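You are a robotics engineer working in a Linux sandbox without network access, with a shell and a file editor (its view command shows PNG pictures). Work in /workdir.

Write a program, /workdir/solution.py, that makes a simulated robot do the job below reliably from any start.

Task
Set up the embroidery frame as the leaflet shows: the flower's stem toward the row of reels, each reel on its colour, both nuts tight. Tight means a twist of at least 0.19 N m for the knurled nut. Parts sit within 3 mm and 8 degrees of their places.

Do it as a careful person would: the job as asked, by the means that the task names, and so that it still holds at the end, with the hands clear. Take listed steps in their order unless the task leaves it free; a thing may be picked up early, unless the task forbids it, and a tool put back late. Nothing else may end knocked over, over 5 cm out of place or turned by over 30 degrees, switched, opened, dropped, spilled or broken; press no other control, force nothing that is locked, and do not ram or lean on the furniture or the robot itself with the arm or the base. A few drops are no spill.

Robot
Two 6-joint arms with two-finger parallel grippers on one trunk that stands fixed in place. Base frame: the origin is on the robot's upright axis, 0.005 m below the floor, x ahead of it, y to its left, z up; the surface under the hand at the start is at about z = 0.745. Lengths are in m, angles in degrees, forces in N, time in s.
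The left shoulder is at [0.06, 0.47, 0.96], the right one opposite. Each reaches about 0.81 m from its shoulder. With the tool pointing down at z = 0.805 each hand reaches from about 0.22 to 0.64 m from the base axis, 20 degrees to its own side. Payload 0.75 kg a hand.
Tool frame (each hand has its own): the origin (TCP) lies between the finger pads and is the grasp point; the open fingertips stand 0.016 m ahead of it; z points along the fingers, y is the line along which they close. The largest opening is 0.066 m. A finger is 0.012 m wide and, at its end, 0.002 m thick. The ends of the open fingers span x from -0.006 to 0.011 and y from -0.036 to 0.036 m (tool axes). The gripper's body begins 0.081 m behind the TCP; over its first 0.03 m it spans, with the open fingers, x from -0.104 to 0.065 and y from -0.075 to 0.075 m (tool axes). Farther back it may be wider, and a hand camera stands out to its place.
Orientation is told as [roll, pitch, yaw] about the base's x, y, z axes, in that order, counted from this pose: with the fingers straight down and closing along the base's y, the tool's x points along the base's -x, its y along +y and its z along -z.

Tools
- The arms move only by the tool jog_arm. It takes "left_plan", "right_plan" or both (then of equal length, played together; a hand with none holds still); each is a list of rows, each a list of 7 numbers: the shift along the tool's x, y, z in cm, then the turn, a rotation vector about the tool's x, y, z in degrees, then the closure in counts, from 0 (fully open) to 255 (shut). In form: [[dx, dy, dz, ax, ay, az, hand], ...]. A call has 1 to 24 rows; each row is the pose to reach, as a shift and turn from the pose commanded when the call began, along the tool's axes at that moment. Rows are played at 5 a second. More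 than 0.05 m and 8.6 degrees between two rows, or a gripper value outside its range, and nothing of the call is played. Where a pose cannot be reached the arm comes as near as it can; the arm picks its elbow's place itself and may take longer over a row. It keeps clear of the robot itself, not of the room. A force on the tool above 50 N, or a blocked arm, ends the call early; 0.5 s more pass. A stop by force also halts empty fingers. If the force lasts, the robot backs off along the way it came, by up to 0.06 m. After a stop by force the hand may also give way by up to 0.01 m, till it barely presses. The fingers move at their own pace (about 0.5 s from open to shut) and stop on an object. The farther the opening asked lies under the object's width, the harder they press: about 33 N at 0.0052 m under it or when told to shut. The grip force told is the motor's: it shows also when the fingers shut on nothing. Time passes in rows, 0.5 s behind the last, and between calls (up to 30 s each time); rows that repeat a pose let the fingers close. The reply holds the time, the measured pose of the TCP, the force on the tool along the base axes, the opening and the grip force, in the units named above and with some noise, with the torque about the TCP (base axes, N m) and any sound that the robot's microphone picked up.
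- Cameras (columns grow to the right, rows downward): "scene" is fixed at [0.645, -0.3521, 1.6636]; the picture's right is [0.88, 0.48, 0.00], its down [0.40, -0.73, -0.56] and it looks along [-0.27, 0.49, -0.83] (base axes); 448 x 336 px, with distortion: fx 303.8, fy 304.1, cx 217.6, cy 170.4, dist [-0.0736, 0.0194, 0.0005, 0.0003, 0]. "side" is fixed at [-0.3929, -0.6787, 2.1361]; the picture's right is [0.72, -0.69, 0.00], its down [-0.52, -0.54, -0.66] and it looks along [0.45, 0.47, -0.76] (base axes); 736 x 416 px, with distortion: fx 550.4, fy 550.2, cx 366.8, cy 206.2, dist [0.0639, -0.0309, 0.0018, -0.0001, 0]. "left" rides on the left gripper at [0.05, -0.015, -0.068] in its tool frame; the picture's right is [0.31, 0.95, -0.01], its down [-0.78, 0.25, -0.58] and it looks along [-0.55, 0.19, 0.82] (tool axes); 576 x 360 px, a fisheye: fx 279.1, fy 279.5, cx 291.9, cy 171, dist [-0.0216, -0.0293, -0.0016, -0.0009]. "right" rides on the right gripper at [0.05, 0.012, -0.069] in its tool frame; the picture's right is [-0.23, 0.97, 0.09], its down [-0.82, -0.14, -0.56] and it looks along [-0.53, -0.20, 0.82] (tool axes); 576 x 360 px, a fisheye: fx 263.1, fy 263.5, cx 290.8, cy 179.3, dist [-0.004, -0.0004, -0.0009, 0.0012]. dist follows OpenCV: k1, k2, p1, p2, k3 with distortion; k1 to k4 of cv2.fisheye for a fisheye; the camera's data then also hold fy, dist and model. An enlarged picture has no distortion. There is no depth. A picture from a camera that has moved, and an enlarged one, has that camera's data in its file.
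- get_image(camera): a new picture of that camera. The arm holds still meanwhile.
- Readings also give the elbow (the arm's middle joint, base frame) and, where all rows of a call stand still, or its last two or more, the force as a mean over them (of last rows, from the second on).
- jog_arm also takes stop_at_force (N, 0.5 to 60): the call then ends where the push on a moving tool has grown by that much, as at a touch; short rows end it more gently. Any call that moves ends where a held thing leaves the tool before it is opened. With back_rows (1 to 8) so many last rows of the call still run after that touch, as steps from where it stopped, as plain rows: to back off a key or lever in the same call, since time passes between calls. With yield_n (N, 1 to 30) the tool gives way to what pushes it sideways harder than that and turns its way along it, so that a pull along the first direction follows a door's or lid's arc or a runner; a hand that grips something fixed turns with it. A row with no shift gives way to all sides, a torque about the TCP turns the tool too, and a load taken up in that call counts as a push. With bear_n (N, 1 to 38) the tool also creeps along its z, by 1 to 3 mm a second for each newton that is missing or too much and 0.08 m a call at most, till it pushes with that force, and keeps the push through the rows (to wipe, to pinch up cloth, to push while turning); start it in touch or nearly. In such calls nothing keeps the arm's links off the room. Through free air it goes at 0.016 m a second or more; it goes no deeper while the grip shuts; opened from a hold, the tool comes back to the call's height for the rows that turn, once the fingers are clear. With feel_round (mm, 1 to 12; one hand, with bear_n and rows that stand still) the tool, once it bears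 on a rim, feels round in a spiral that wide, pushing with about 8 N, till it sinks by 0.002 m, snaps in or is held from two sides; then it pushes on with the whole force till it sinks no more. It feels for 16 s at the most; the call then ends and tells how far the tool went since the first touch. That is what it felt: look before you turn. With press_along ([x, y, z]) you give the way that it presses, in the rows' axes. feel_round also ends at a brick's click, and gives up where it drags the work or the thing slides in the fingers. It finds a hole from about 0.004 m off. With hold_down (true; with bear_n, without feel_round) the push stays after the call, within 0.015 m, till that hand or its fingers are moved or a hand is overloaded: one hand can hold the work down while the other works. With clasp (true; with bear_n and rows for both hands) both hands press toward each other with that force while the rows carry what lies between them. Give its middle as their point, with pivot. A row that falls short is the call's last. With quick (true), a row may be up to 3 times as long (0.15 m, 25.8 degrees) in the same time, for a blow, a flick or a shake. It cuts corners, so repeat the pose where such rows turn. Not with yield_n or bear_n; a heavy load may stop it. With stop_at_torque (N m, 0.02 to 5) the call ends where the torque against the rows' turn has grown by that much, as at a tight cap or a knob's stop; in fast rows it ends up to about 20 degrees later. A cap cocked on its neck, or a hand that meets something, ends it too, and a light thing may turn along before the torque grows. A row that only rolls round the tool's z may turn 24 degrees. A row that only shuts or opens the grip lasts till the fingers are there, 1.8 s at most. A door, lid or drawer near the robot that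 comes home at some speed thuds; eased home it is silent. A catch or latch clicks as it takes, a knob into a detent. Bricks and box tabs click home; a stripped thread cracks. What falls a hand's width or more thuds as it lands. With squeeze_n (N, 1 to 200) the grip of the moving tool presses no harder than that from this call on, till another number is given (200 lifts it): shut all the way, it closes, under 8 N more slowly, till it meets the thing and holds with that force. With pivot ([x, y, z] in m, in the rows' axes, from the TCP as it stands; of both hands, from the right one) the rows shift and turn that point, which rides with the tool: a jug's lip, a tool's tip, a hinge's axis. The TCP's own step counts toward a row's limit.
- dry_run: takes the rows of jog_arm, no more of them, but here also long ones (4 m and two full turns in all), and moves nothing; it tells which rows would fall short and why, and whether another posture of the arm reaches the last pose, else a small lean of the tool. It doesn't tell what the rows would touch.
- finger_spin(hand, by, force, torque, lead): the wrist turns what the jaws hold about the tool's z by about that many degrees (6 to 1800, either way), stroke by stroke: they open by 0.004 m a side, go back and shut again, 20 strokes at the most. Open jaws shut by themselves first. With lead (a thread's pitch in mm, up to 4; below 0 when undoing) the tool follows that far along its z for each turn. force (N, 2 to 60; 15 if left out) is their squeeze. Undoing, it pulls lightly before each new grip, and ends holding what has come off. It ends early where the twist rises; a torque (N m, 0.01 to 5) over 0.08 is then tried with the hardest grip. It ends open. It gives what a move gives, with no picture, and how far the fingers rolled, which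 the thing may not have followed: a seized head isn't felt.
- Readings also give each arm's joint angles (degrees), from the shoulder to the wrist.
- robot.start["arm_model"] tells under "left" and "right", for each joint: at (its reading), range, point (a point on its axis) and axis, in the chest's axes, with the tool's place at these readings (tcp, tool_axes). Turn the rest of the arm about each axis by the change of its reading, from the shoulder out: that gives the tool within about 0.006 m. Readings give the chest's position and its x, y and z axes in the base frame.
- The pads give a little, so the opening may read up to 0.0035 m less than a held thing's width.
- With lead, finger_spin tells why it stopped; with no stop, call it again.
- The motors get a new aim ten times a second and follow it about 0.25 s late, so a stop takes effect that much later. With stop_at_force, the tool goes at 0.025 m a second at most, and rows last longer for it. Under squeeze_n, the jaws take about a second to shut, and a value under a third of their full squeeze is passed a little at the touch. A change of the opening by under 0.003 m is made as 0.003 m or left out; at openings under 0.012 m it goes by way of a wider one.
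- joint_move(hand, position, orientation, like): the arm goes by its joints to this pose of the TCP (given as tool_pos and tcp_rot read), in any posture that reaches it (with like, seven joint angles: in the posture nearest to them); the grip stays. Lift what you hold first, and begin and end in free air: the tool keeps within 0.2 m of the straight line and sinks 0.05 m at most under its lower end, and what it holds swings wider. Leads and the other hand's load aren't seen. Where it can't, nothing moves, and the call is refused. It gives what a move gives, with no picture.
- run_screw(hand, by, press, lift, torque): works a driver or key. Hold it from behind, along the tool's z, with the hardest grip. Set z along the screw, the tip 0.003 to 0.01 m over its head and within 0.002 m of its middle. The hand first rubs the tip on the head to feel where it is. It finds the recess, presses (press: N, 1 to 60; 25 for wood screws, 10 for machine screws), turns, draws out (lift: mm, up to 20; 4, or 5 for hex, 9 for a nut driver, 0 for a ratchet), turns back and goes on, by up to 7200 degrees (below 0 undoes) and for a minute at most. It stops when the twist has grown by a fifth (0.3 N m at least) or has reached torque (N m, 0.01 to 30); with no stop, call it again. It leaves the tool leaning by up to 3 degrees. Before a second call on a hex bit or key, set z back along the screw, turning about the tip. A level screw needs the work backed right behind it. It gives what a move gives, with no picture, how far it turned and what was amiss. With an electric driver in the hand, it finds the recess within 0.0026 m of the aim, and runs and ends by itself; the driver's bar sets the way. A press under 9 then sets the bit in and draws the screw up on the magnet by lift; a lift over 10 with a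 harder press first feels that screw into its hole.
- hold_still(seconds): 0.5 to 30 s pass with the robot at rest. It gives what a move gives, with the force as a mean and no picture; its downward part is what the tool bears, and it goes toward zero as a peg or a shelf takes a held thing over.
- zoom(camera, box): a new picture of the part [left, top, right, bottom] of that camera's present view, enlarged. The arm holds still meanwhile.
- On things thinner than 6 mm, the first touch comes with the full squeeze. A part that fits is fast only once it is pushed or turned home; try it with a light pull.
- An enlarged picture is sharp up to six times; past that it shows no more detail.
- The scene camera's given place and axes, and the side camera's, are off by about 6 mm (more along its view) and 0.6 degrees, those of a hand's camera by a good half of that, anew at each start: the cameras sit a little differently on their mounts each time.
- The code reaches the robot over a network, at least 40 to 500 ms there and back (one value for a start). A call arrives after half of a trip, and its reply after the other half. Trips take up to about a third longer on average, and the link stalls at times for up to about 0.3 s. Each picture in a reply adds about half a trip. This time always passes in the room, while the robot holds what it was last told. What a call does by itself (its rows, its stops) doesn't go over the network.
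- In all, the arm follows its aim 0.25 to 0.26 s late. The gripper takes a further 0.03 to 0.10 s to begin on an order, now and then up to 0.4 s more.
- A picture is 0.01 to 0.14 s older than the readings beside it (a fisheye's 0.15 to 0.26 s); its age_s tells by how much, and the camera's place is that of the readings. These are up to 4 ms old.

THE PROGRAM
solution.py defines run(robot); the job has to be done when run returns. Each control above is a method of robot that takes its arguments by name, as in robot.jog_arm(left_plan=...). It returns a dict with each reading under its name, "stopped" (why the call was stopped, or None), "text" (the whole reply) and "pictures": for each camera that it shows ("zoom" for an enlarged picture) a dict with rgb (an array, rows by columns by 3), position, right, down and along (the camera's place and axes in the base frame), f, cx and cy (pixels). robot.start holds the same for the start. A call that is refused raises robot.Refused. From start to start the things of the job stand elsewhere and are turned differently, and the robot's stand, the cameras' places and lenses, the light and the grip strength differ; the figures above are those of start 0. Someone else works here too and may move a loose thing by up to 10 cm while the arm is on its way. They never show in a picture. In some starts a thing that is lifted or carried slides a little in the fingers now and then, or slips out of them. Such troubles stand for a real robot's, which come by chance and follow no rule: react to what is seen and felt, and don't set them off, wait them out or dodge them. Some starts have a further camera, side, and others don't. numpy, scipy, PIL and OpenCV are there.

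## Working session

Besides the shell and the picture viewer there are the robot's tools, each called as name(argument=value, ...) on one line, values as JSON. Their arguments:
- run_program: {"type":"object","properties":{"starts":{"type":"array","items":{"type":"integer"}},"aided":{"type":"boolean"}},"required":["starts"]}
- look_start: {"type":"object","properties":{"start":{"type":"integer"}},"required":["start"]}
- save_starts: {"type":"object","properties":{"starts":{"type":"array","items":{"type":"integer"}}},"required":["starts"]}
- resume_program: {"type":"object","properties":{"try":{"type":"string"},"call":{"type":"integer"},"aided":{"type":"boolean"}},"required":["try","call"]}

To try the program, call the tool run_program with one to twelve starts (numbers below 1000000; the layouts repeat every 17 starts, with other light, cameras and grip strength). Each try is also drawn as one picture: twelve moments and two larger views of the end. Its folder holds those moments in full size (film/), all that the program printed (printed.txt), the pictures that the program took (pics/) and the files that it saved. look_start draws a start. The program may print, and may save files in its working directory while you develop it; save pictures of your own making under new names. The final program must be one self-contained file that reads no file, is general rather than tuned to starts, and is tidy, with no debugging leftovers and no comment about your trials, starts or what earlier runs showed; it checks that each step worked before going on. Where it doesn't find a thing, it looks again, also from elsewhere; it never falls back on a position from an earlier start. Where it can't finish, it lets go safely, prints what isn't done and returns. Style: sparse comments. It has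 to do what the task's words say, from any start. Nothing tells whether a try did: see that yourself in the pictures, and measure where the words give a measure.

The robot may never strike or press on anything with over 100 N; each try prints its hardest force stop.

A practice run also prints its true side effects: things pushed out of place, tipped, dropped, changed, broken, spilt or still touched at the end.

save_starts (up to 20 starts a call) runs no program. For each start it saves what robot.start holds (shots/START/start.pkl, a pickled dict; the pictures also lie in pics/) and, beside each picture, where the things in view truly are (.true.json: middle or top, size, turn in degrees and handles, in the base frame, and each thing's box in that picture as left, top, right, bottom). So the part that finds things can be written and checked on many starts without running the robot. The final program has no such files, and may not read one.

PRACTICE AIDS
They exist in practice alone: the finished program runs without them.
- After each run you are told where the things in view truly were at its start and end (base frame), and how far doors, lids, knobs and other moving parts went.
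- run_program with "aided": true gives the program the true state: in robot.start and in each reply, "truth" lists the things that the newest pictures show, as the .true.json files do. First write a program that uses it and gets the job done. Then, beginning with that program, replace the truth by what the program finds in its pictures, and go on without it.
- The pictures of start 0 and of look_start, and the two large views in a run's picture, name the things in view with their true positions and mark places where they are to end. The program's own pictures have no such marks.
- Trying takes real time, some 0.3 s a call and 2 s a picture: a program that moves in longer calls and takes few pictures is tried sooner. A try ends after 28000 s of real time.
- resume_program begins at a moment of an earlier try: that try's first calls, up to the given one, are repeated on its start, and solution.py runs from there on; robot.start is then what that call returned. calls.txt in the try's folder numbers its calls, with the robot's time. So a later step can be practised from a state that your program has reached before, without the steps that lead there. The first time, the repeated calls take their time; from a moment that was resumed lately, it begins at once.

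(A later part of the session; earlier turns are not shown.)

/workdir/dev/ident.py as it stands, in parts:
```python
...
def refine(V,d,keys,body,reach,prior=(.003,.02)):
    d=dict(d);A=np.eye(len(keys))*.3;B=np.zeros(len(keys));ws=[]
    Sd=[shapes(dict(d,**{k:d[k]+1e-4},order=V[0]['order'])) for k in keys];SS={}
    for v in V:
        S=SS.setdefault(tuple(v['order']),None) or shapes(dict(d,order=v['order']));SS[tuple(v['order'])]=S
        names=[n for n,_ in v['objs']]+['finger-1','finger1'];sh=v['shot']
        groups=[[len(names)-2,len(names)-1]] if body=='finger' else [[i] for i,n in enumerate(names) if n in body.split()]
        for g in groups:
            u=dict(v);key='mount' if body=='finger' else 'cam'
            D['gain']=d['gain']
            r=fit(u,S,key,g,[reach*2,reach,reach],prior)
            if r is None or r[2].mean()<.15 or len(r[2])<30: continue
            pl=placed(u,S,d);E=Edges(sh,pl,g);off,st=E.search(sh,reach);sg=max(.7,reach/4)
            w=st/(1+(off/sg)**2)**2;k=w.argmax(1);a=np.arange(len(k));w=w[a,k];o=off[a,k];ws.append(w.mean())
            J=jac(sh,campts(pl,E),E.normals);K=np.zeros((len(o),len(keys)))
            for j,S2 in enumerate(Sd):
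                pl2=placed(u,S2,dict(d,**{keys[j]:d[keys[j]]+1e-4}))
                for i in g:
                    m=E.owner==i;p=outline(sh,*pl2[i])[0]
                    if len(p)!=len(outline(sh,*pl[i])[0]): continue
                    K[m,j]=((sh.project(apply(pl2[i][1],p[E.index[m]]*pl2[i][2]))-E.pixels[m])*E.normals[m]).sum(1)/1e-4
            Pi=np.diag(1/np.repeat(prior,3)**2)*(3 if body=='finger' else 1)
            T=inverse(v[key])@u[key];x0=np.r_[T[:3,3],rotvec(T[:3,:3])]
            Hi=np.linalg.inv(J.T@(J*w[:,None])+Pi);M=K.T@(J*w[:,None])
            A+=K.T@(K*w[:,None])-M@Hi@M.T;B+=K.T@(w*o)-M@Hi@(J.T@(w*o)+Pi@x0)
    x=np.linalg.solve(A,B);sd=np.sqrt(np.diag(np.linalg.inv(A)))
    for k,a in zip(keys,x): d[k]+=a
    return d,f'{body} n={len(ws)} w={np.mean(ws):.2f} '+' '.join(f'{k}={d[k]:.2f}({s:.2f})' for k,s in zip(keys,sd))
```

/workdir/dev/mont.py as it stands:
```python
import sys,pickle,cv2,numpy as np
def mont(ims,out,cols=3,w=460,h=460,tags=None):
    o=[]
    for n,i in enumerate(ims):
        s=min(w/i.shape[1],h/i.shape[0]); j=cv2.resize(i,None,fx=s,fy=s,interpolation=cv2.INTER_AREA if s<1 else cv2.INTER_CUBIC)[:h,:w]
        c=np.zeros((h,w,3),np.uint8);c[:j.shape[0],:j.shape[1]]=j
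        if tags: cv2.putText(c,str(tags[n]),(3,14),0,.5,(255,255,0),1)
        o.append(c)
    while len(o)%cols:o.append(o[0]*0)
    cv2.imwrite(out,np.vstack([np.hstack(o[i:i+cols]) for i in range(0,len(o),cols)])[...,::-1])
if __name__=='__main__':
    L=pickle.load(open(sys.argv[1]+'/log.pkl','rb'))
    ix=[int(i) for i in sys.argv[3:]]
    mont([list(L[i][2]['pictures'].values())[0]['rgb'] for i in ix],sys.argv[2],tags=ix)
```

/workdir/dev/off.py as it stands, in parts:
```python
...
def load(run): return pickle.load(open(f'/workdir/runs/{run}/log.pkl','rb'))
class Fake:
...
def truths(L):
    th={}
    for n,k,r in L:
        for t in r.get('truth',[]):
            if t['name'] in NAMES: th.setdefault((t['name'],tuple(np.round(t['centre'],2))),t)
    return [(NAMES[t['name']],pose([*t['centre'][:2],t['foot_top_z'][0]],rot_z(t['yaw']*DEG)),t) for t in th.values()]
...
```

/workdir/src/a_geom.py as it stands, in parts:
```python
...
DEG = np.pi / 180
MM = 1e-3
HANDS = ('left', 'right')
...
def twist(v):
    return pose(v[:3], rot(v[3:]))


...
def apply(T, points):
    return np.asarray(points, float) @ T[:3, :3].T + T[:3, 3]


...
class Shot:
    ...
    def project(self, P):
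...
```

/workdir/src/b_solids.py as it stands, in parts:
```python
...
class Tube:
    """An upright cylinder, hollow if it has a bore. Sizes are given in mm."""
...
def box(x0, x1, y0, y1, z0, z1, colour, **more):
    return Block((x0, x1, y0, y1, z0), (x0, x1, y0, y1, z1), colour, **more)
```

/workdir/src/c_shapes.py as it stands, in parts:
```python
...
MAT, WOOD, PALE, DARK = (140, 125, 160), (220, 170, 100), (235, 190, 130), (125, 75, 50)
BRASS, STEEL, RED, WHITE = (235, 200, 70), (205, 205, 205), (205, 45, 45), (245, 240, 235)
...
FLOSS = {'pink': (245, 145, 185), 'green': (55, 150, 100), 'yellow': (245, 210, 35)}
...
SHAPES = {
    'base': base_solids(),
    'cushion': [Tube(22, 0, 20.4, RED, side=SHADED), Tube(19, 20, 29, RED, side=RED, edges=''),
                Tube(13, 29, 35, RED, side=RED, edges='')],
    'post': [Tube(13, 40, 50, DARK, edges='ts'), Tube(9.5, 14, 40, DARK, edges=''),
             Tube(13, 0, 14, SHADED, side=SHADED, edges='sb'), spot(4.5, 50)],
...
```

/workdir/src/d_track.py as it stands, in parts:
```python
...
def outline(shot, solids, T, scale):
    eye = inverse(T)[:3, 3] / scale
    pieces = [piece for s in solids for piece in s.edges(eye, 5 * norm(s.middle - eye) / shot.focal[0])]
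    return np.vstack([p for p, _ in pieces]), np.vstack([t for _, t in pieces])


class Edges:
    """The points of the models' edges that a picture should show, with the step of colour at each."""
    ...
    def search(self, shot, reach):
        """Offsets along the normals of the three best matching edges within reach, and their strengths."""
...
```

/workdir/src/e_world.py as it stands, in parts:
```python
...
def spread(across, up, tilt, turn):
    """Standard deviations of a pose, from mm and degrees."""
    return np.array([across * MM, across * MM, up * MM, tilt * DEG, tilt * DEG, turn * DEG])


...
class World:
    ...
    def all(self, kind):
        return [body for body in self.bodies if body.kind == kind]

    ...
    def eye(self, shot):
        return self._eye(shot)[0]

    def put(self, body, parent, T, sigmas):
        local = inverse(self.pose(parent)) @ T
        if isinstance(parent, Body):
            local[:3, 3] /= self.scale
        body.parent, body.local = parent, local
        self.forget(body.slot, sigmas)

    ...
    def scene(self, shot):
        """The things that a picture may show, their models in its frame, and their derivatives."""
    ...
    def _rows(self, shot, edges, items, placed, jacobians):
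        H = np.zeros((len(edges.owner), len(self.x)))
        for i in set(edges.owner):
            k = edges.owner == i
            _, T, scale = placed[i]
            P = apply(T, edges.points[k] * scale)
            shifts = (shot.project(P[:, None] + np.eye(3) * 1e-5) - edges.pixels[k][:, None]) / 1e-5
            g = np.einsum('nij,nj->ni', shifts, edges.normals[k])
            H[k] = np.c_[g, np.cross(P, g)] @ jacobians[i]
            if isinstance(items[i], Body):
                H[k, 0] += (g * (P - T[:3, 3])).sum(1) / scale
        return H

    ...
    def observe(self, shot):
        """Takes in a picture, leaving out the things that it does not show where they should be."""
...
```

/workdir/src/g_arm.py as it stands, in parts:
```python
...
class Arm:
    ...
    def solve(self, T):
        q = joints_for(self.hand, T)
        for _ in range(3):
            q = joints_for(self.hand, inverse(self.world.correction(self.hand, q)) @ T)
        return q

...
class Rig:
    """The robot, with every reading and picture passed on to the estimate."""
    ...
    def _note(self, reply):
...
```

```bash
cd /workdir && cat dev/shapes_dev.py && python3 - <<'E'
import pickle,sys
sys.path.insert(0,'dev')
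from mont import mont
print(pickle.load(open('dev/dims.pkl','rb')))
for r in ('004_start0','007_start0','007_start14'):
  L=pickle.load(open(f'runs/{r}/log.pkl','rb'))
  print(r,[(i,l[0][0],l[1]['camera'][0]) for i,l in enumerate(L) if l[0] in('zoom','get_image')])
L=pickle.load(open(f'runs/004_start0/log.pkl','rb'))
ix=[i for i,l in enumerate(L) if l[0]=='zoom']
mont([list(L[i][2]['pictures'].values())[0]['rgb'] for i in ix],'pics/m1.png',cols=6,w=260,h=260,tags=ix)
E
```

```text
MAT, WOOD, PALE, DARK = (140, 125, 160), (220, 170, 100), (235, 190, 130), (125, 75, 50)
BRASS, STEEL, RED, CLOTH = (235, 200, 70), (205, 205, 205), (205, 45, 45), (245, 240, 235)
HOLE, BLACK = (45, 30, 22), (35, 35, 35)
FLOSS = {'pink': (245, 145, 185), 'green': (55, 150, 100), 'yellow': (245, 210, 35)}
D=dict(th=18,rx=91.5,ry=34.5,rr=3.9,rthread=100,rtop=113.5,px=-101.5,pd=45.7,py=-76,dr=18,pr=2.8,ph=31,bx=76,by=-73,bo=27.5,bi=23,bh=6,by2=106.8,bx2=129.3,
 c_in=54,c_rec=65,c_ledge=4,c_rim=10,c_ear0=72,c_earw=17,c_hole=4.5,r_in=58,r_earw=15,r_hole=4.5,hx=91.5,h_in=54,h_cloth=2,
 p_hole=4.5,p_low=14,p_up=40,p_r=13,p_w=9.5,e_r=11.8,e_f=3,e_t=11.2,e_hole=3.4,n_top=11.7,n_r=12.8,n_hole=4.2,k_h=19,
 f_x0=-5.5,f_x1=6,f_y0=0,f_y1=2,f_z=16,g_x0=-10,g_x1=18,g_y0=1,g_y1=18,gain=1.08)
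def shapes(d):
    d=type('d',(),d);S={}
    b=[box(-d.bx2,d.bx2,-d.by2,d.by2,0,d.th,WOOD),Tube(d.bo,d.th,d.th+d.bh,BRASS,side=(130,85,20),bore=d.bi,at=(d.bx,d.by))]
    for g in(-1,1):
        b+=[Tube(d.rr,d.th,d.rthread,STEEL,side=(155,115,70),at=(g*d.rx,d.ry),edges='s'),Tube(d.rr,d.rthread,d.rtop,STEEL,side=STEEL,at=(g*d.rx,d.ry),edges='ts')]
    for i,c in enumerate(d.order):
        at=(d.px+i*d.pd,d.py)
        b+=[Tube(d.dr,d.th,d.th+.1,FLOSS[c],at=at,edges='t'),Tube(d.pr,d.th,d.th+d.ph,PALE,side=(160,110,55),at=at,edges='s')]
    S['base']=b
    S['cradle']=[Tube(74,0,d.c_rim,PALE,bore=d.c_rec),Tube(d.c_rec+1,0,d.c_ledge,PALE,bore=d.c_in)]
    S['ring']=[Tube(74,0,10,DARK,bore=d.r_in)]
    for g in(-1,1):
        S['cradle']+=[box(g*d.c_ear0,g*106,-d.c_earw,d.c_earw,0,20.35,PALE),Tube(d.c_hole,20.3,20.4,HOLE,at=(g*d.hx,0),edges='t')]
        S['ring']+=[box(g*68,g*106,-d.r_earw,d.r_earw,0,10,DARK),Tube(d.r_hole,9.9,10.05,HOLE,at=(g*d.hx,0),edges='t')]
    S['hoop']=[Tube(64,0,16,PALE,bore=d.h_in),Tube(d.h_in+1,0,d.h_cloth,CLOTH,edges='')]
    S['post']=[Tube(d.p_r,d.p_up,50,DARK,edges='ts'),Tube(d.p_w,20,35,DARK,edges=''),Tube(d.p_r,0,d.p_low,np.multiply(DARK,.58),side=np.multiply(DARK,.58),edges='sb'),Tube(d.p_hole,49.9,50.05,HOLE,edges='t')]
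    for c in FLOSS:
        S[c]=[Tube(d.e_r,38-d.e_f,38,PALE,edges='t'),Tube(d.e_t,d.e_f,38-d.e_f,FLOSS[c],edges='s'),Tube(d.e_r,0,d.e_f,PALE,edges='b'),Tube(d.e_hole,37.9,38.05,HOLE,edges='t')]
    S['nut']=[Tube(d.n_top,14,15,STEEL,side=(90,80,90),edges='t'),Tube(d.n_r,0,14,(100,90,105),side=(100,90,105),edges=''),Tube(d.n_hole,14.9,15.05,BLACK,edges='t')]
    S['cushion']=[Tube(22,0,d.k_h,RED,side=np.multiply(DARK,.58)),Tube(19,d.k_h,29,RED,side=RED,edges=''),Tube(13,29,35,RED,side=RED,edges='')]
    for g in(-1,1):
        S['finger%d'%g]=[Block((d.g_x0,d.g_x1,g*d.g_y0,g*d.g_y1,-20),(d.f_x0,d.f_x1,g*d.f_y0,g*d.f_y1,d.f_z),BLACK,side=BLACK,edges='ts'),
            Block((-12,30,g*4,g*36,-66),(-8,23,g*2,g*21,-24),BLACK,side=BLACK,edges='')]
    return S
{'th': 20, 'rx': 90, 'ry': np.float64(32.659619355949346), 'rr': np.float64(3.875473288256606), 'rthread': 100, 'rtop': np.float64(114.97383754124805), 'px': np.float64(-100.25890709224927), 'pd': np.float64(45.1143577176222), 'py': np.float64(-75.39504142254458), 'dr': np.float64(17.96662908896832), 'pr': np.float64(2.9658190303732836), 'ph': 31, 'bx': np.float64(75.09165400500427), 'by': np.float64(-71.25293562800692), 'bo': np.float64(26.941685968811854), 'bi': np.float64(22.955342048757334), 'bh': np.float64(7.566256392198442), 'by2': np.float64(106.94256726943956), 'bx2': np.float64(129.4253989100101), 'c_in': np.float64(56.88427786819214), 'c_rec': np.float64(65.94617325064432), 'c_ledge': np.float64(3.8264828281619336), 'c_rim': np.float64(11.061739529682184), 'c_ear0': np.float64(70.50377097447095), 'c_earw': np.float64(13.990826954268742), 'c_hole': np.float64(4.338073484491385), 'r_in': np.float64(59.01500725484866), 'r_earw': np.float64(13.852115816583401), 'r_hole': np.float64(4.373010205789427), 'hx': 90,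 'h_in': np.float64(56.7719501979461), 'h_cloth': 2, 'p_hole': np.float64(4.5056536915926015), 'p_low': 14, 'p_up': 40, 'p_r': 13, 'p_w': 9.5, 'e_r': np.float64(12.393056499104137), 'e_f': 3, 'e_t': np.float64(11.892962533891557), 'e_hole': np.float64(3.533915039205025), 'n_top': np.float64(12.050030934143843), 'n_r': 12.8, 'n_hole': np.float64(4.367281275462128), 'k_h': np.float64(20.51055081494287), 'f_x0': np.float64(-1.5641637721709478), 'f_x1': np.float64(8.460859510294362), 'f_y0': np.float64(0.16589773720386305), 'f_y1': np.float64(1.8277621400078443), 'f_z': 15.7, 'g_x0': np.float64(-14.278448552788165), 'g_x1': np.float64(15.327631737396226), 'g_y0': np.float64(3.649181077831004), 'g_y1': np.float64(18.126613183553193), 'gain': 1}
004_start0 [(3, 'g', 'r'), (4, 'z', 'r'), (5, 'z', 'r'), (8, 'g', 'r'), (9, 'z', 'r'), (12, 'g', 'r'), (13, 'z', 'r'), (16, 'g', 'r'), (17, 'z', 'r'), (18, 'z', 'r'), (19, 'z', 'r'), (20, 'z', 'r'), (21, 'z', 'r'), (25, 'g', 'l'), (26, 'z', 'l'), (27, 'z', 'l'), (30, 'g', 'l'), (31, 'z', 'l'), (32, 'z', 'l'), (35, 'g', 'l'), (36, 'z', 'l'), (37, 'z', 'l'), (40, 'g', 'l'), (41, 'z', 'l'), (44, 'g', 'l'), (45, 'z', 'l'), (46, 'z', 'l'), (47, 'z', 'l'), (48, 'z', 's')]
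007_start0 [(4, 'g', 'l'), (6, 'g', 'l'), (9, 'g', 'l'), (10, 'z', 'l'), (12, 'g', 'l'), (15, 'g', 'l'), (18, 'g', 'l'), (19, 'z', 'l'), (21, 'g', 'l'), (23, 'g', 'l'), (25, 'g', 'l'), (26, 'z', 'l'), (28, 'g', 'l'), (31, 'g', 'l'), (33, 'g', 'l'), (34, 'z', 'l'), (37, 'g', 'l'), (39, 'g', 'l'), (42, 'g', 'l'), (43, 'z', 'l'), (45, 'g', 'l'), (47, 'g', 'l'), (49, 'g', 'l'), (50, 'z', 'l'), (53, 'g', 'l'), (56, 'g', 'l'), (59, 'g', 'l'), (60, 'z', 'l'), (63, 'g', 'l'), (65, 'g', 'l'), (68, 'g', 'l'), (69, 'z', 'l'), (72, 'g', 'l'), (75, 'g', 'l'), (78, 'g', 'l'), (79, 'z', 'l'), (82, 'g', 'l'), (85, 'g', 'l'), (87, 'g', 'l'), (88, 'z', 'l'), (90, 'g', 'l'), (92, 'g', 'l'), (95, 'g', 'l'), (96, 'z', 'l'), (98, 'g', 'l'), (101, 'g', 'l'), (104, 'g', 'l'), (105, 'z', 'l'), (124, 'g', 'l'), (129, 'g', 'l'), (134, 'g', 'l'), (139, 'g', 'l'), (144, 'g', 'l'), (149, 'g', 'l'), (154, 'g', 'l'), (159, 'g', 'l'), (164, 'g', 'l'), (169, 'g', 'l'), (174, 'g', 'l'), (179, 'g', 'l'), (184, 'g', 'l'), (189, 'g', 'l'), (194, 'g', 'l'), (199, 'g', 'l'), (204, 'g', 'l'), (209, 'g', 'l'), (214, 'g', 'l'), (219, 'g', 'l'), (224, 'g', 'l'), (229, 'g', 'l'), (234, 'g', 'l'), (239, 'g', 'l'), (244, 'g', 'l'), (249, 'g', 'l'), (254, 'g', 'l'), (259, 'g', 'l'), (264, 'g', 'l'), (269, 'g', 'l'), (274, 'g', 'l'), (279, 'g', 'l'), (284, 'g', 'l'), (289, 'g', 'l'), (294, 'g', 'l'), (299, 'g', 'l'), (304, 'g', 'l'), (309, 'g', 'l'), (314, 'g', 'l'), (319, 'g', 'l'), (324, 'g', 'l'), (329, 'g', 'l'), (334, 'g', 'l'), (339, 'g', 'l'), (344, 'g', 'l'), (349, 'g', 'l'), (354, 'g', 'l'), (359, 'g', 'l')]
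007_start14 [(4, 'g', 'l'), (6, 'g', 'l'), (9, 'g', 'l'), (10, 'z', 'l'), (12, 'g', 'l'), (15, 'g', 'l'), (18, 'g', 'l'), (19, 'z', 'l'), (21, 'g', 'l'), (23, 'g', 'l'), (25, 'g', 'l'), (26, 'z', 'l'), (28, 'g', 'l'), (31, 'g', 'l'), (33, 'g', 'l'), (34, 'z', 'l'), (36, 'g', 'l'), (39, 'g', 'l'), (41, 'g', 'l'), (42, 'z', 'l'), (44, 'g', 'l'), (46, 'g', 'l'), (48, 'g', 'l'), (49, 'z', 'l'), (51, 'g', 'l'), (53, 'g', 'l'), (56, 'g', 'l'), (57, 'z', 'l'), (61, 'g', 'l'), (64, 'g', 'l'), (66, 'g', 'l'), (67, 'z', 'l'), (70, 'g', 'l'), (73, 'g', 'l'), (75, 'g', 'l'), (76, 'z', 'l'), (79, 'g', 'l'), (82, 'g', 'l'), (85, 'g', 'l'), (86, 'z', 'l'), (89, 'g', 'l'), (92, 'g', 'l'), (95, 'g', 'l'), (96, 'z', 'l'), (99, 'g', 'l'), (102, 'g', 'l'), (104, 'g', 'l'), (105, 'z', 'l'), (123, 'g', 'l'), (128, 'g', 'l'), (133, 'g', 'l'), (138, 'g', 'l'), (143, 'g', 'l'), (148, 'g', 'l'), (153, 'g', 'l'), (158, 'g', 'l'), (163, 'g', 'l'), (168, 'g', 'l'), (173, 'g', 'l'), (178, 'g', 'l'), (183, 'g', 'l'), (188, 'g', 'l'), (193, 'g', 'l'), (198, 'g', 'l'), (203, 'g', 'l'), (208, 'g', 'l'), (213, 'g', 'l'), (218, 'g', 'l'), (223, 'g', 'l'), (228, 'g', 'l'), (233, 'g', 'l'), (238, 'g', 'l'), (243, 'g', 'l'), (248, 'g', 'l'), (253, 'g', 'l'), (258, 'g', 'l'), (263, 'g', 'l'), (268, 'g', 'l'), (273, 'g', 'l'), (278, 'g', 'l'), (283, 'g', 'l'), (288, 'g', 'l'), (293, 'g', 'l'), (298, 'g', 'l'), (303, 'g', 'l'), (308, 'g', 'l'), (313, 'g', 'l'), (318, 'g', 'l'), (323, 'g', 'l'), (328, 'g', 'l'), (333, 'g', 'l'), (338, 'g', 'l'), (343, 'g', 'l'), (348, 'g', 'l'), (353, 'g', 'l'), (358, 'g', 'l')]
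```

View /workdir/pics/m1.png

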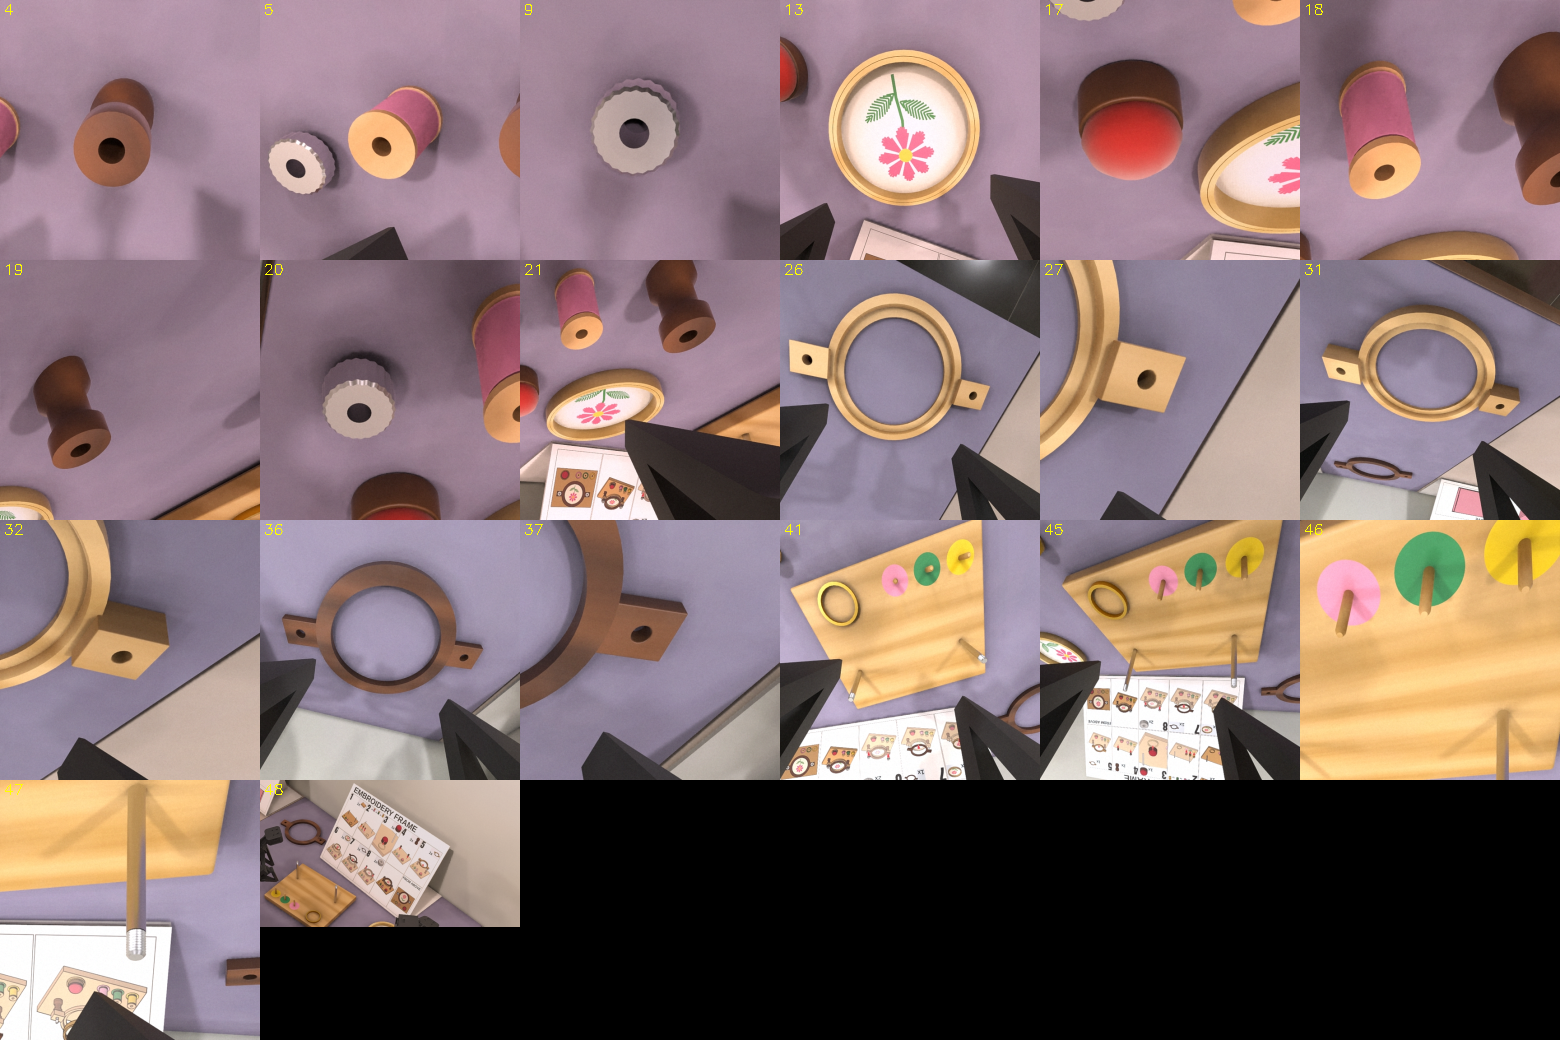

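```bash
cd /workdir && cat > dev/joint.py <<'E'
exec(open('/workdir/dev/off.py').read())
def campts(pl,E):
    P=np.zeros((len(E.owner),3))
    for i in set(E.owner): P[E.owner==i]=apply(pl[i][1],E.points[E.owner==i]*pl[i][2])
    return P
ORD={4:'ygp',1:'pgy',6:'ypg',10:'ygp',12:'gpy',15:'ypg',0:'ygp',14:'ygp'}
def collect(runs,mk,skip=lambda i:False):
    V=[]
    for run in runs:
        L=load(run);rig=Rig(Fake(L));w=rig.world;tr=truths(L);o=[dict(y='yellow',g='green',p='pink')[c] for c in ORD[int(run.split('start')[1])]]
        s=[t['size'][0]/.26 for k,T,t in tr if k=='base'][0]
        w.x[1]=tr[0][1][2,3]-.743;w.x[0]=s-1;w.P[0,0]=.001**2;w.P[1,1]=0
        for k,T,t in tr:
            b=[b for b in w.all(k) if not b.known]
            if b: w.put(b[0],None,T,spread(.3,0,0,.35));b[0].order=o;b[0].solids=mk(b[0])
        for i,(n,k,r) in enumerate(L):
            rig._note(r)
            if n in('get_image','zoom') and not skip(i):
                sh=Shot(k['camera'],list(r['pictures'].values())[0]);sc=w.observe(sh);V.append([sh,*w.scene(sh)[:2],run,i])
        print(run,'%.4f %.4f'%(w.scale,s),[(w.x[w.offset[h]]/DEG,w.x[w.stand[h]][:3]/MM,w.x[w.flex[h]]/DEG) for h in HANDS])
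    return V
def refine(V,d,keys,mk,skip=('leaflet','cushion'),reach=4,sg=1.):
    A=np.eye(len(keys))*.3;B=np.zeros(len(keys));ws=[]
    for v in V:
        sh,items=v[:2];want=[i for i,it in enumerate(items) if isinstance(it,Body) and it.kind not in skip]
        v[2]=[(mk(items[j],d) if j in want else so,T,s) for j,(so,T,s) in enumerate(v[2])]
        for rep in range(2):
            pl=v[2];E=Edges(sh,pl,want)
            if len(E.owner)<30: break
            off,s=E.search(sh,reach);P=campts(pl,E)
            g=np.einsum('nij,nj->ni',(sh.project(P[:,None]+np.eye(3)*1e-5)-E.pixels[:,None])/1e-5,E.normals);J=np.c_[g,np.cross(P,g)]
            ww=s/(1+(off/sg)**2)**2;kk=ww.argmax(1);a=np.arange(len(kk));ww=ww[a,kk];o_=off[a,kk]
            H=J.T@(J*ww[:,None])+np.diag([1e4]*3+[1e3]*3);x=np.linalg.solve(H,J.T@(ww*o_))
            v[2]=[(so,twist(x)@T if j in want else T,sc_) for j,(so,T,sc_) in enumerate(v[2])]
        else:
            K=np.zeros((len(J),len(keys)))
            for j in set(E.owner):
                k=E.owner==j;p0=outline(sh,*pl[j])[0]
                for m,key in enumerate(keys):
                    so=mk(items[j],dict(d,**{key:d[key]+1e-4}))
                    if so is pl[j][0]: break
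                    p1=outline(sh,so,*pl[j][1:])[0]
                    if p1.shape==p0.shape: K[k,m]=(((p1-p0)[E.index[k]]*pl[j][2]@pl[j][1][:3,:3].T)*g[k]).sum(1)/1e-4
            K=K-J@np.linalg.solve(H,J.T@(K*ww[:,None]));A+=K.T@(K*ww[:,None]);B+=K.T@(ww*o_);ws.append(ww.mean())
    x=np.linalg.solve(A,B)*1.5;d=dict(d,**{k:round(float(d[k]+v),3) for k,v in zip(keys,x)})
    print('%.3f'%np.mean(ws),' '.join(f'{k}={d[k]:.2f}({s:.2f})' for k,s in zip(keys,np.sqrt(np.diag(np.linalg.inv(A))))));return d
def drawv(v,z=1):
    sh,items,pl=v[:3];im=cv2.resize(sh.rgb,None,fx=z,fy=z,interpolation=cv2.INTER_CUBIC)
    E=Edges(sh,pl,[i for i,it in enumerate(items) if it is not None]);off,st=E.search(sh,4)
    for p,o in zip(E.pixels,np.abs(off).min(1)): cv2.circle(im,tuple(np.round((p+.5)*z-.5).astype(int)),1,(0,255,0) if o<1 else (0,0,255) if o<5 else (255,0,0),-1)
    return im
E
cat > t.py <<'E'
exec(open('dev/joint.py').read())
D=dict(th=23.5,z0=3,rx=90,ry=32.6,rr=3.9,rthread=103,rtop=116,px=-100.1,pd=45,py=-75.4,dr=18,dh=.1,pr=3,ph=31,bx=75,by=-71.3,bo=27,bi=23,bh=7.7,bx2=129.4,by2=106.9)
def mk(b,d=D):
    if b.kind!='base': return SHAPES[b.kind]
    d=type('d',(),d)
    S=[box(-d.bx2,d.bx2,-d.by2,d.by2,d.z0,d.th,WOOD),Tube(d.bo,d.th,d.th+d.bh,BRASS,side=(130,85,20),bore=d.bi,at=(d.bx,d.by))]
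    for g in(-1,1): S+=[Tube(d.rr,d.th,d.rthread,STEEL,side=(155,115,70),at=(g*d.rx,d.ry),edges='s'),Tube(d.rr,d.rthread,d.rtop,STEEL,side=STEEL,at=(g*d.rx,d.ry),edges='tsb')]
    for i,c in enumerate(b.order):
        at=(d.px+i*d.pd,d.py);S+=[Tube(d.dr,d.th-1,d.th+max(d.dh,.01),FLOSS[c],at=at,edges='t'),Tube(d.pr,d.th,d.th+d.ph,PALE,side=(160,110,55),at=at,edges='s')]
    return S
V=collect([f'008_start{s}' for s in (4,1,6,10,12,15)]+['004_start0','007_start0','007_start14'],mk,lambda i:i>106)
d=D
for it in range(5): d=refine(V,d,[k for k in D if k not in('ph',)],mk)
mont([drawv(v,2) for v in V if (v[3],v[4]) in(('004_start0',46),('004_start0',47),('004_start0',48),('007_start14',34),('007_start14',57),('007_start14',86))],'pics/m1.png',cols=3,w=640,h=640)
E
python3 t.py
```

```text
008_start4 1.0762 1.0769 [(array([ 0.51, -0.89, -0.1 , -1.5 , -3.2 ,  2.9 ]), array([-9.96,  0.23, -3.91]), array([ 0.  ,  0.03, -0.02,  0.34, -0.11,  0.  ])), (array([ 0.35,  0.04,  0.11, -1.  , -0.75,  1.72]), array([-1.38,  0.97,  0.59]), array([ 0.  ,  0.01,  0.  , -0.18,  0.02,  0.  ]))]
008_start1 1.0619 1.0615 [(array([ 0.64,  0.22, -0.23, -1.29,  1.78, -0.77]), array([ 4.3 , -0.08, -1.48]), array([ 0.  , -0.01, -0.01, -0.16, -0.1 ,  0.  ])), (array([-0.3 , -0.43,  0.23,  1.49, -2.04, -0.29]), array([-4.6 , -1.09, -1.45]), array([ 0.  ,  0.03,  0.  ,  0.06, -0.01,  0.  ]))]
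008_start6 0.9581 0.9577 [(array([-0.09,  0.16,  0.07,  0.62,  0.4 , -2.2 ]), array([ 2.53, -0.27, -0.93]), array([ 0.  , -0.01,  0.01, -0.21, -0.12,  0.  ])), (array([ 1.45,  0.24, -0.17, -3.99, -1.04,  4.03]), array([-0.53,  0.02, -0.97]), array([ 0.  ,  0.01, -0.01,  0.04, -0.02,  0.  ]))]
008_start10 0.9695 0.9692 [(array([-0.71,  0.27, -0.16,  2.62,  1.28, -0.62]), array([ 2.81, -2.23, -0.26]), array([ 0.  , -0.  , -0.01, -0.15, -0.1 ,  0.  ])), (array([-0.13, -0.04, -0.18,  0.46, -0.23,  1.06]), array([-1.66,  0.07, -1.48]), array([ 0.  , -0.  , -0.02,  0.  , -0.15,  0.  ]))]
008_start12 1.0349 1.0346 [(array([-0.6 ,  0.35, -0.26,  2.25,  2.13, -2.47]), array([ 5.25, -1.4 , -0.99]), array([ 0.  , -0.02,  0.  , -0.16, -0.1 ,  0.  ])), (array([ 0.31, -0.12, -0.07, -0.73, -0.6 ,  2.49]), array([-1.93,  0.5 , -1.67]), array([ 0.  ,  0.01, -0.01, -0.07, -0.08,  0.  ]))]
008_start15 1.0303 1.0308 [(array([-0.89,  0.09, -0.23,  2.78,  0.89, -0.13]), array([ 1.71, -2.03, -2.24]), array([ 0.  , -0.01, -0.01, -0.01, -0.06,  0.  ])), (array([-0.96, -0.22, -0.07,  2.9 , -0.65, -1.77]), array([-3.  , -1.17, -0.11]), array([ 0.  , -0.  , -0.02,  0.04, -0.09,  0.  ]))]
004_start0 0.9421 0.9423 [(array([-0.87,  0.08, -0.61,  2.86, -0.32, -1.68]), array([-4.29, -2.52, -1.64]), array([ 0.  ,  0.  , -0.01,  0.06, -0.07,  0.  ])), (array([ 0.62, -0.19,  0.19, -1.66, -1.37,  0.56]), array([-2.79,  0.25, -0.19]), array([ 0.  ,  0.02, -0.02, -0.03,  0.12,  0.  ]))]
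007_start0 0.9411 0.9423 [(array([-0.97, -0.24, -0.38,  2.93, -0.2 , -1.83]), array([-3.17, -2.45, -1.15]), array([ 0.  ,  0.01, -0.01,  0.18, -0.15,  0.  ])), (array([0., 0., 0., 0., 0., 0.]), array([0., 0., 0.]), array([0., 0., 0., 0., 0., 0.]))]
007_start14 1.0421 1.0423 [(array([ 0.55, -0.34,  0.42, -1.8 ,  0.68, -0.04]), array([3.84, 1.62, 0.68]), array([ 0.  ,  0.  , -0.01, -0.07, -0.03,  0.  ])), (array([0., 0., 0., 0., 0., 0.]), array([0., 0., 0.]), array([0., 0., 0., 0., 0., 0.]))]
0.756 th=22.84(0.04) z0=3.27(0.09) rx=90.06(0.03) ry=32.76(0.03) rr=3.86(0.01) rthread=103.43(0.09) rtop=113.79(0.20) px=-100.08(0.03) pd=45.03(0.02) py=-75.39(0.02) dr=17.89(0.01) dh=1.68(0.04) pr=2.96(0.02) bx=74.99(0.02) by=-71.25(0.02) bo=26.92(0.01) bi=22.96(0.01) bh=8.29(0.05) bx2=129.58(0.02) by2=107.09(0.02)
0.779 th=22.80(0.03) z0=3.40(0.09) rx=90.04(0.02) ry=32.72(0.03) rr=3.87(0.01) rthread=103.58(0.07) rtop=113.46(0.08) px=-100.05(0.03) pd=45.01(0.02) py=-75.40(0.02) dr=17.92(0.01) dh=1.52(0.04) pr=2.96(0.02) bx=74.98(0.02) by=-71.28(0.02) bo=26.94(0.01) bi=22.95(0.01) bh=8.50(0.04) bx2=129.64(0.02) by2=107.14(0.02)
0.782 th=22.77(0.03) z0=3.45(0.09) rx=90.04(0.02) ry=32.71(0.03) rr=3.87(0.01) rthread=103.63(0.07) rtop=113.29(0.08) px=-100.04(0.03) pd=45.01(0.02) py=-75.39(0.02) dr=17.91(0.01) dh=1.63(0.04) pr=2.96(0.02) bx=74.98(0.02) by=-71.29(0.02) bo=26.93(0.01) bi=22.95(0.01) bh=8.52(0.04) bx2=129.65(0.02) by2=107.14(0.02)
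0.782 th=22.77(0.03) z0=3.48(0.09) rx=90.04(0.02) ry=32.71(0.03) rr=3.87(0.01) rthread=103.65(0.07) rtop=113.19(0.08) px=-100.04(0.03) pd=45.01(0.02) py=-75.40(0.02) dr=17.92(0.01) dh=1.62(0.04) pr=2.96(0.02) bx=74.98(0.02) by=-71.29(0.02) bo=26.93(0.01) bi=22.94(0.01) bh=8.54(0.04) bx2=129.66(0.02) by2=107.14(0.02)
0.783 th=22.76(0.03) z0=3.49(0.09) rx=90.04(0.02) ry=32.71(0.03) rr=3.87(0.01) rthread=103.65(0.07) rtop=113.15(0.08) px=-100.04(0.03) pd=45.01(0.02) py=-75.40(0.02) dr=17.91(0.01) dh=1.63(0.04) pr=2.96(0.02) bx=74.98(0.02) by=-71.29(0.02) bo=26.93(0.01) bi=22.94(0.01) bh=8.54(0.04) bx2=129.66(0.02) by2=107.14(0.02)
```

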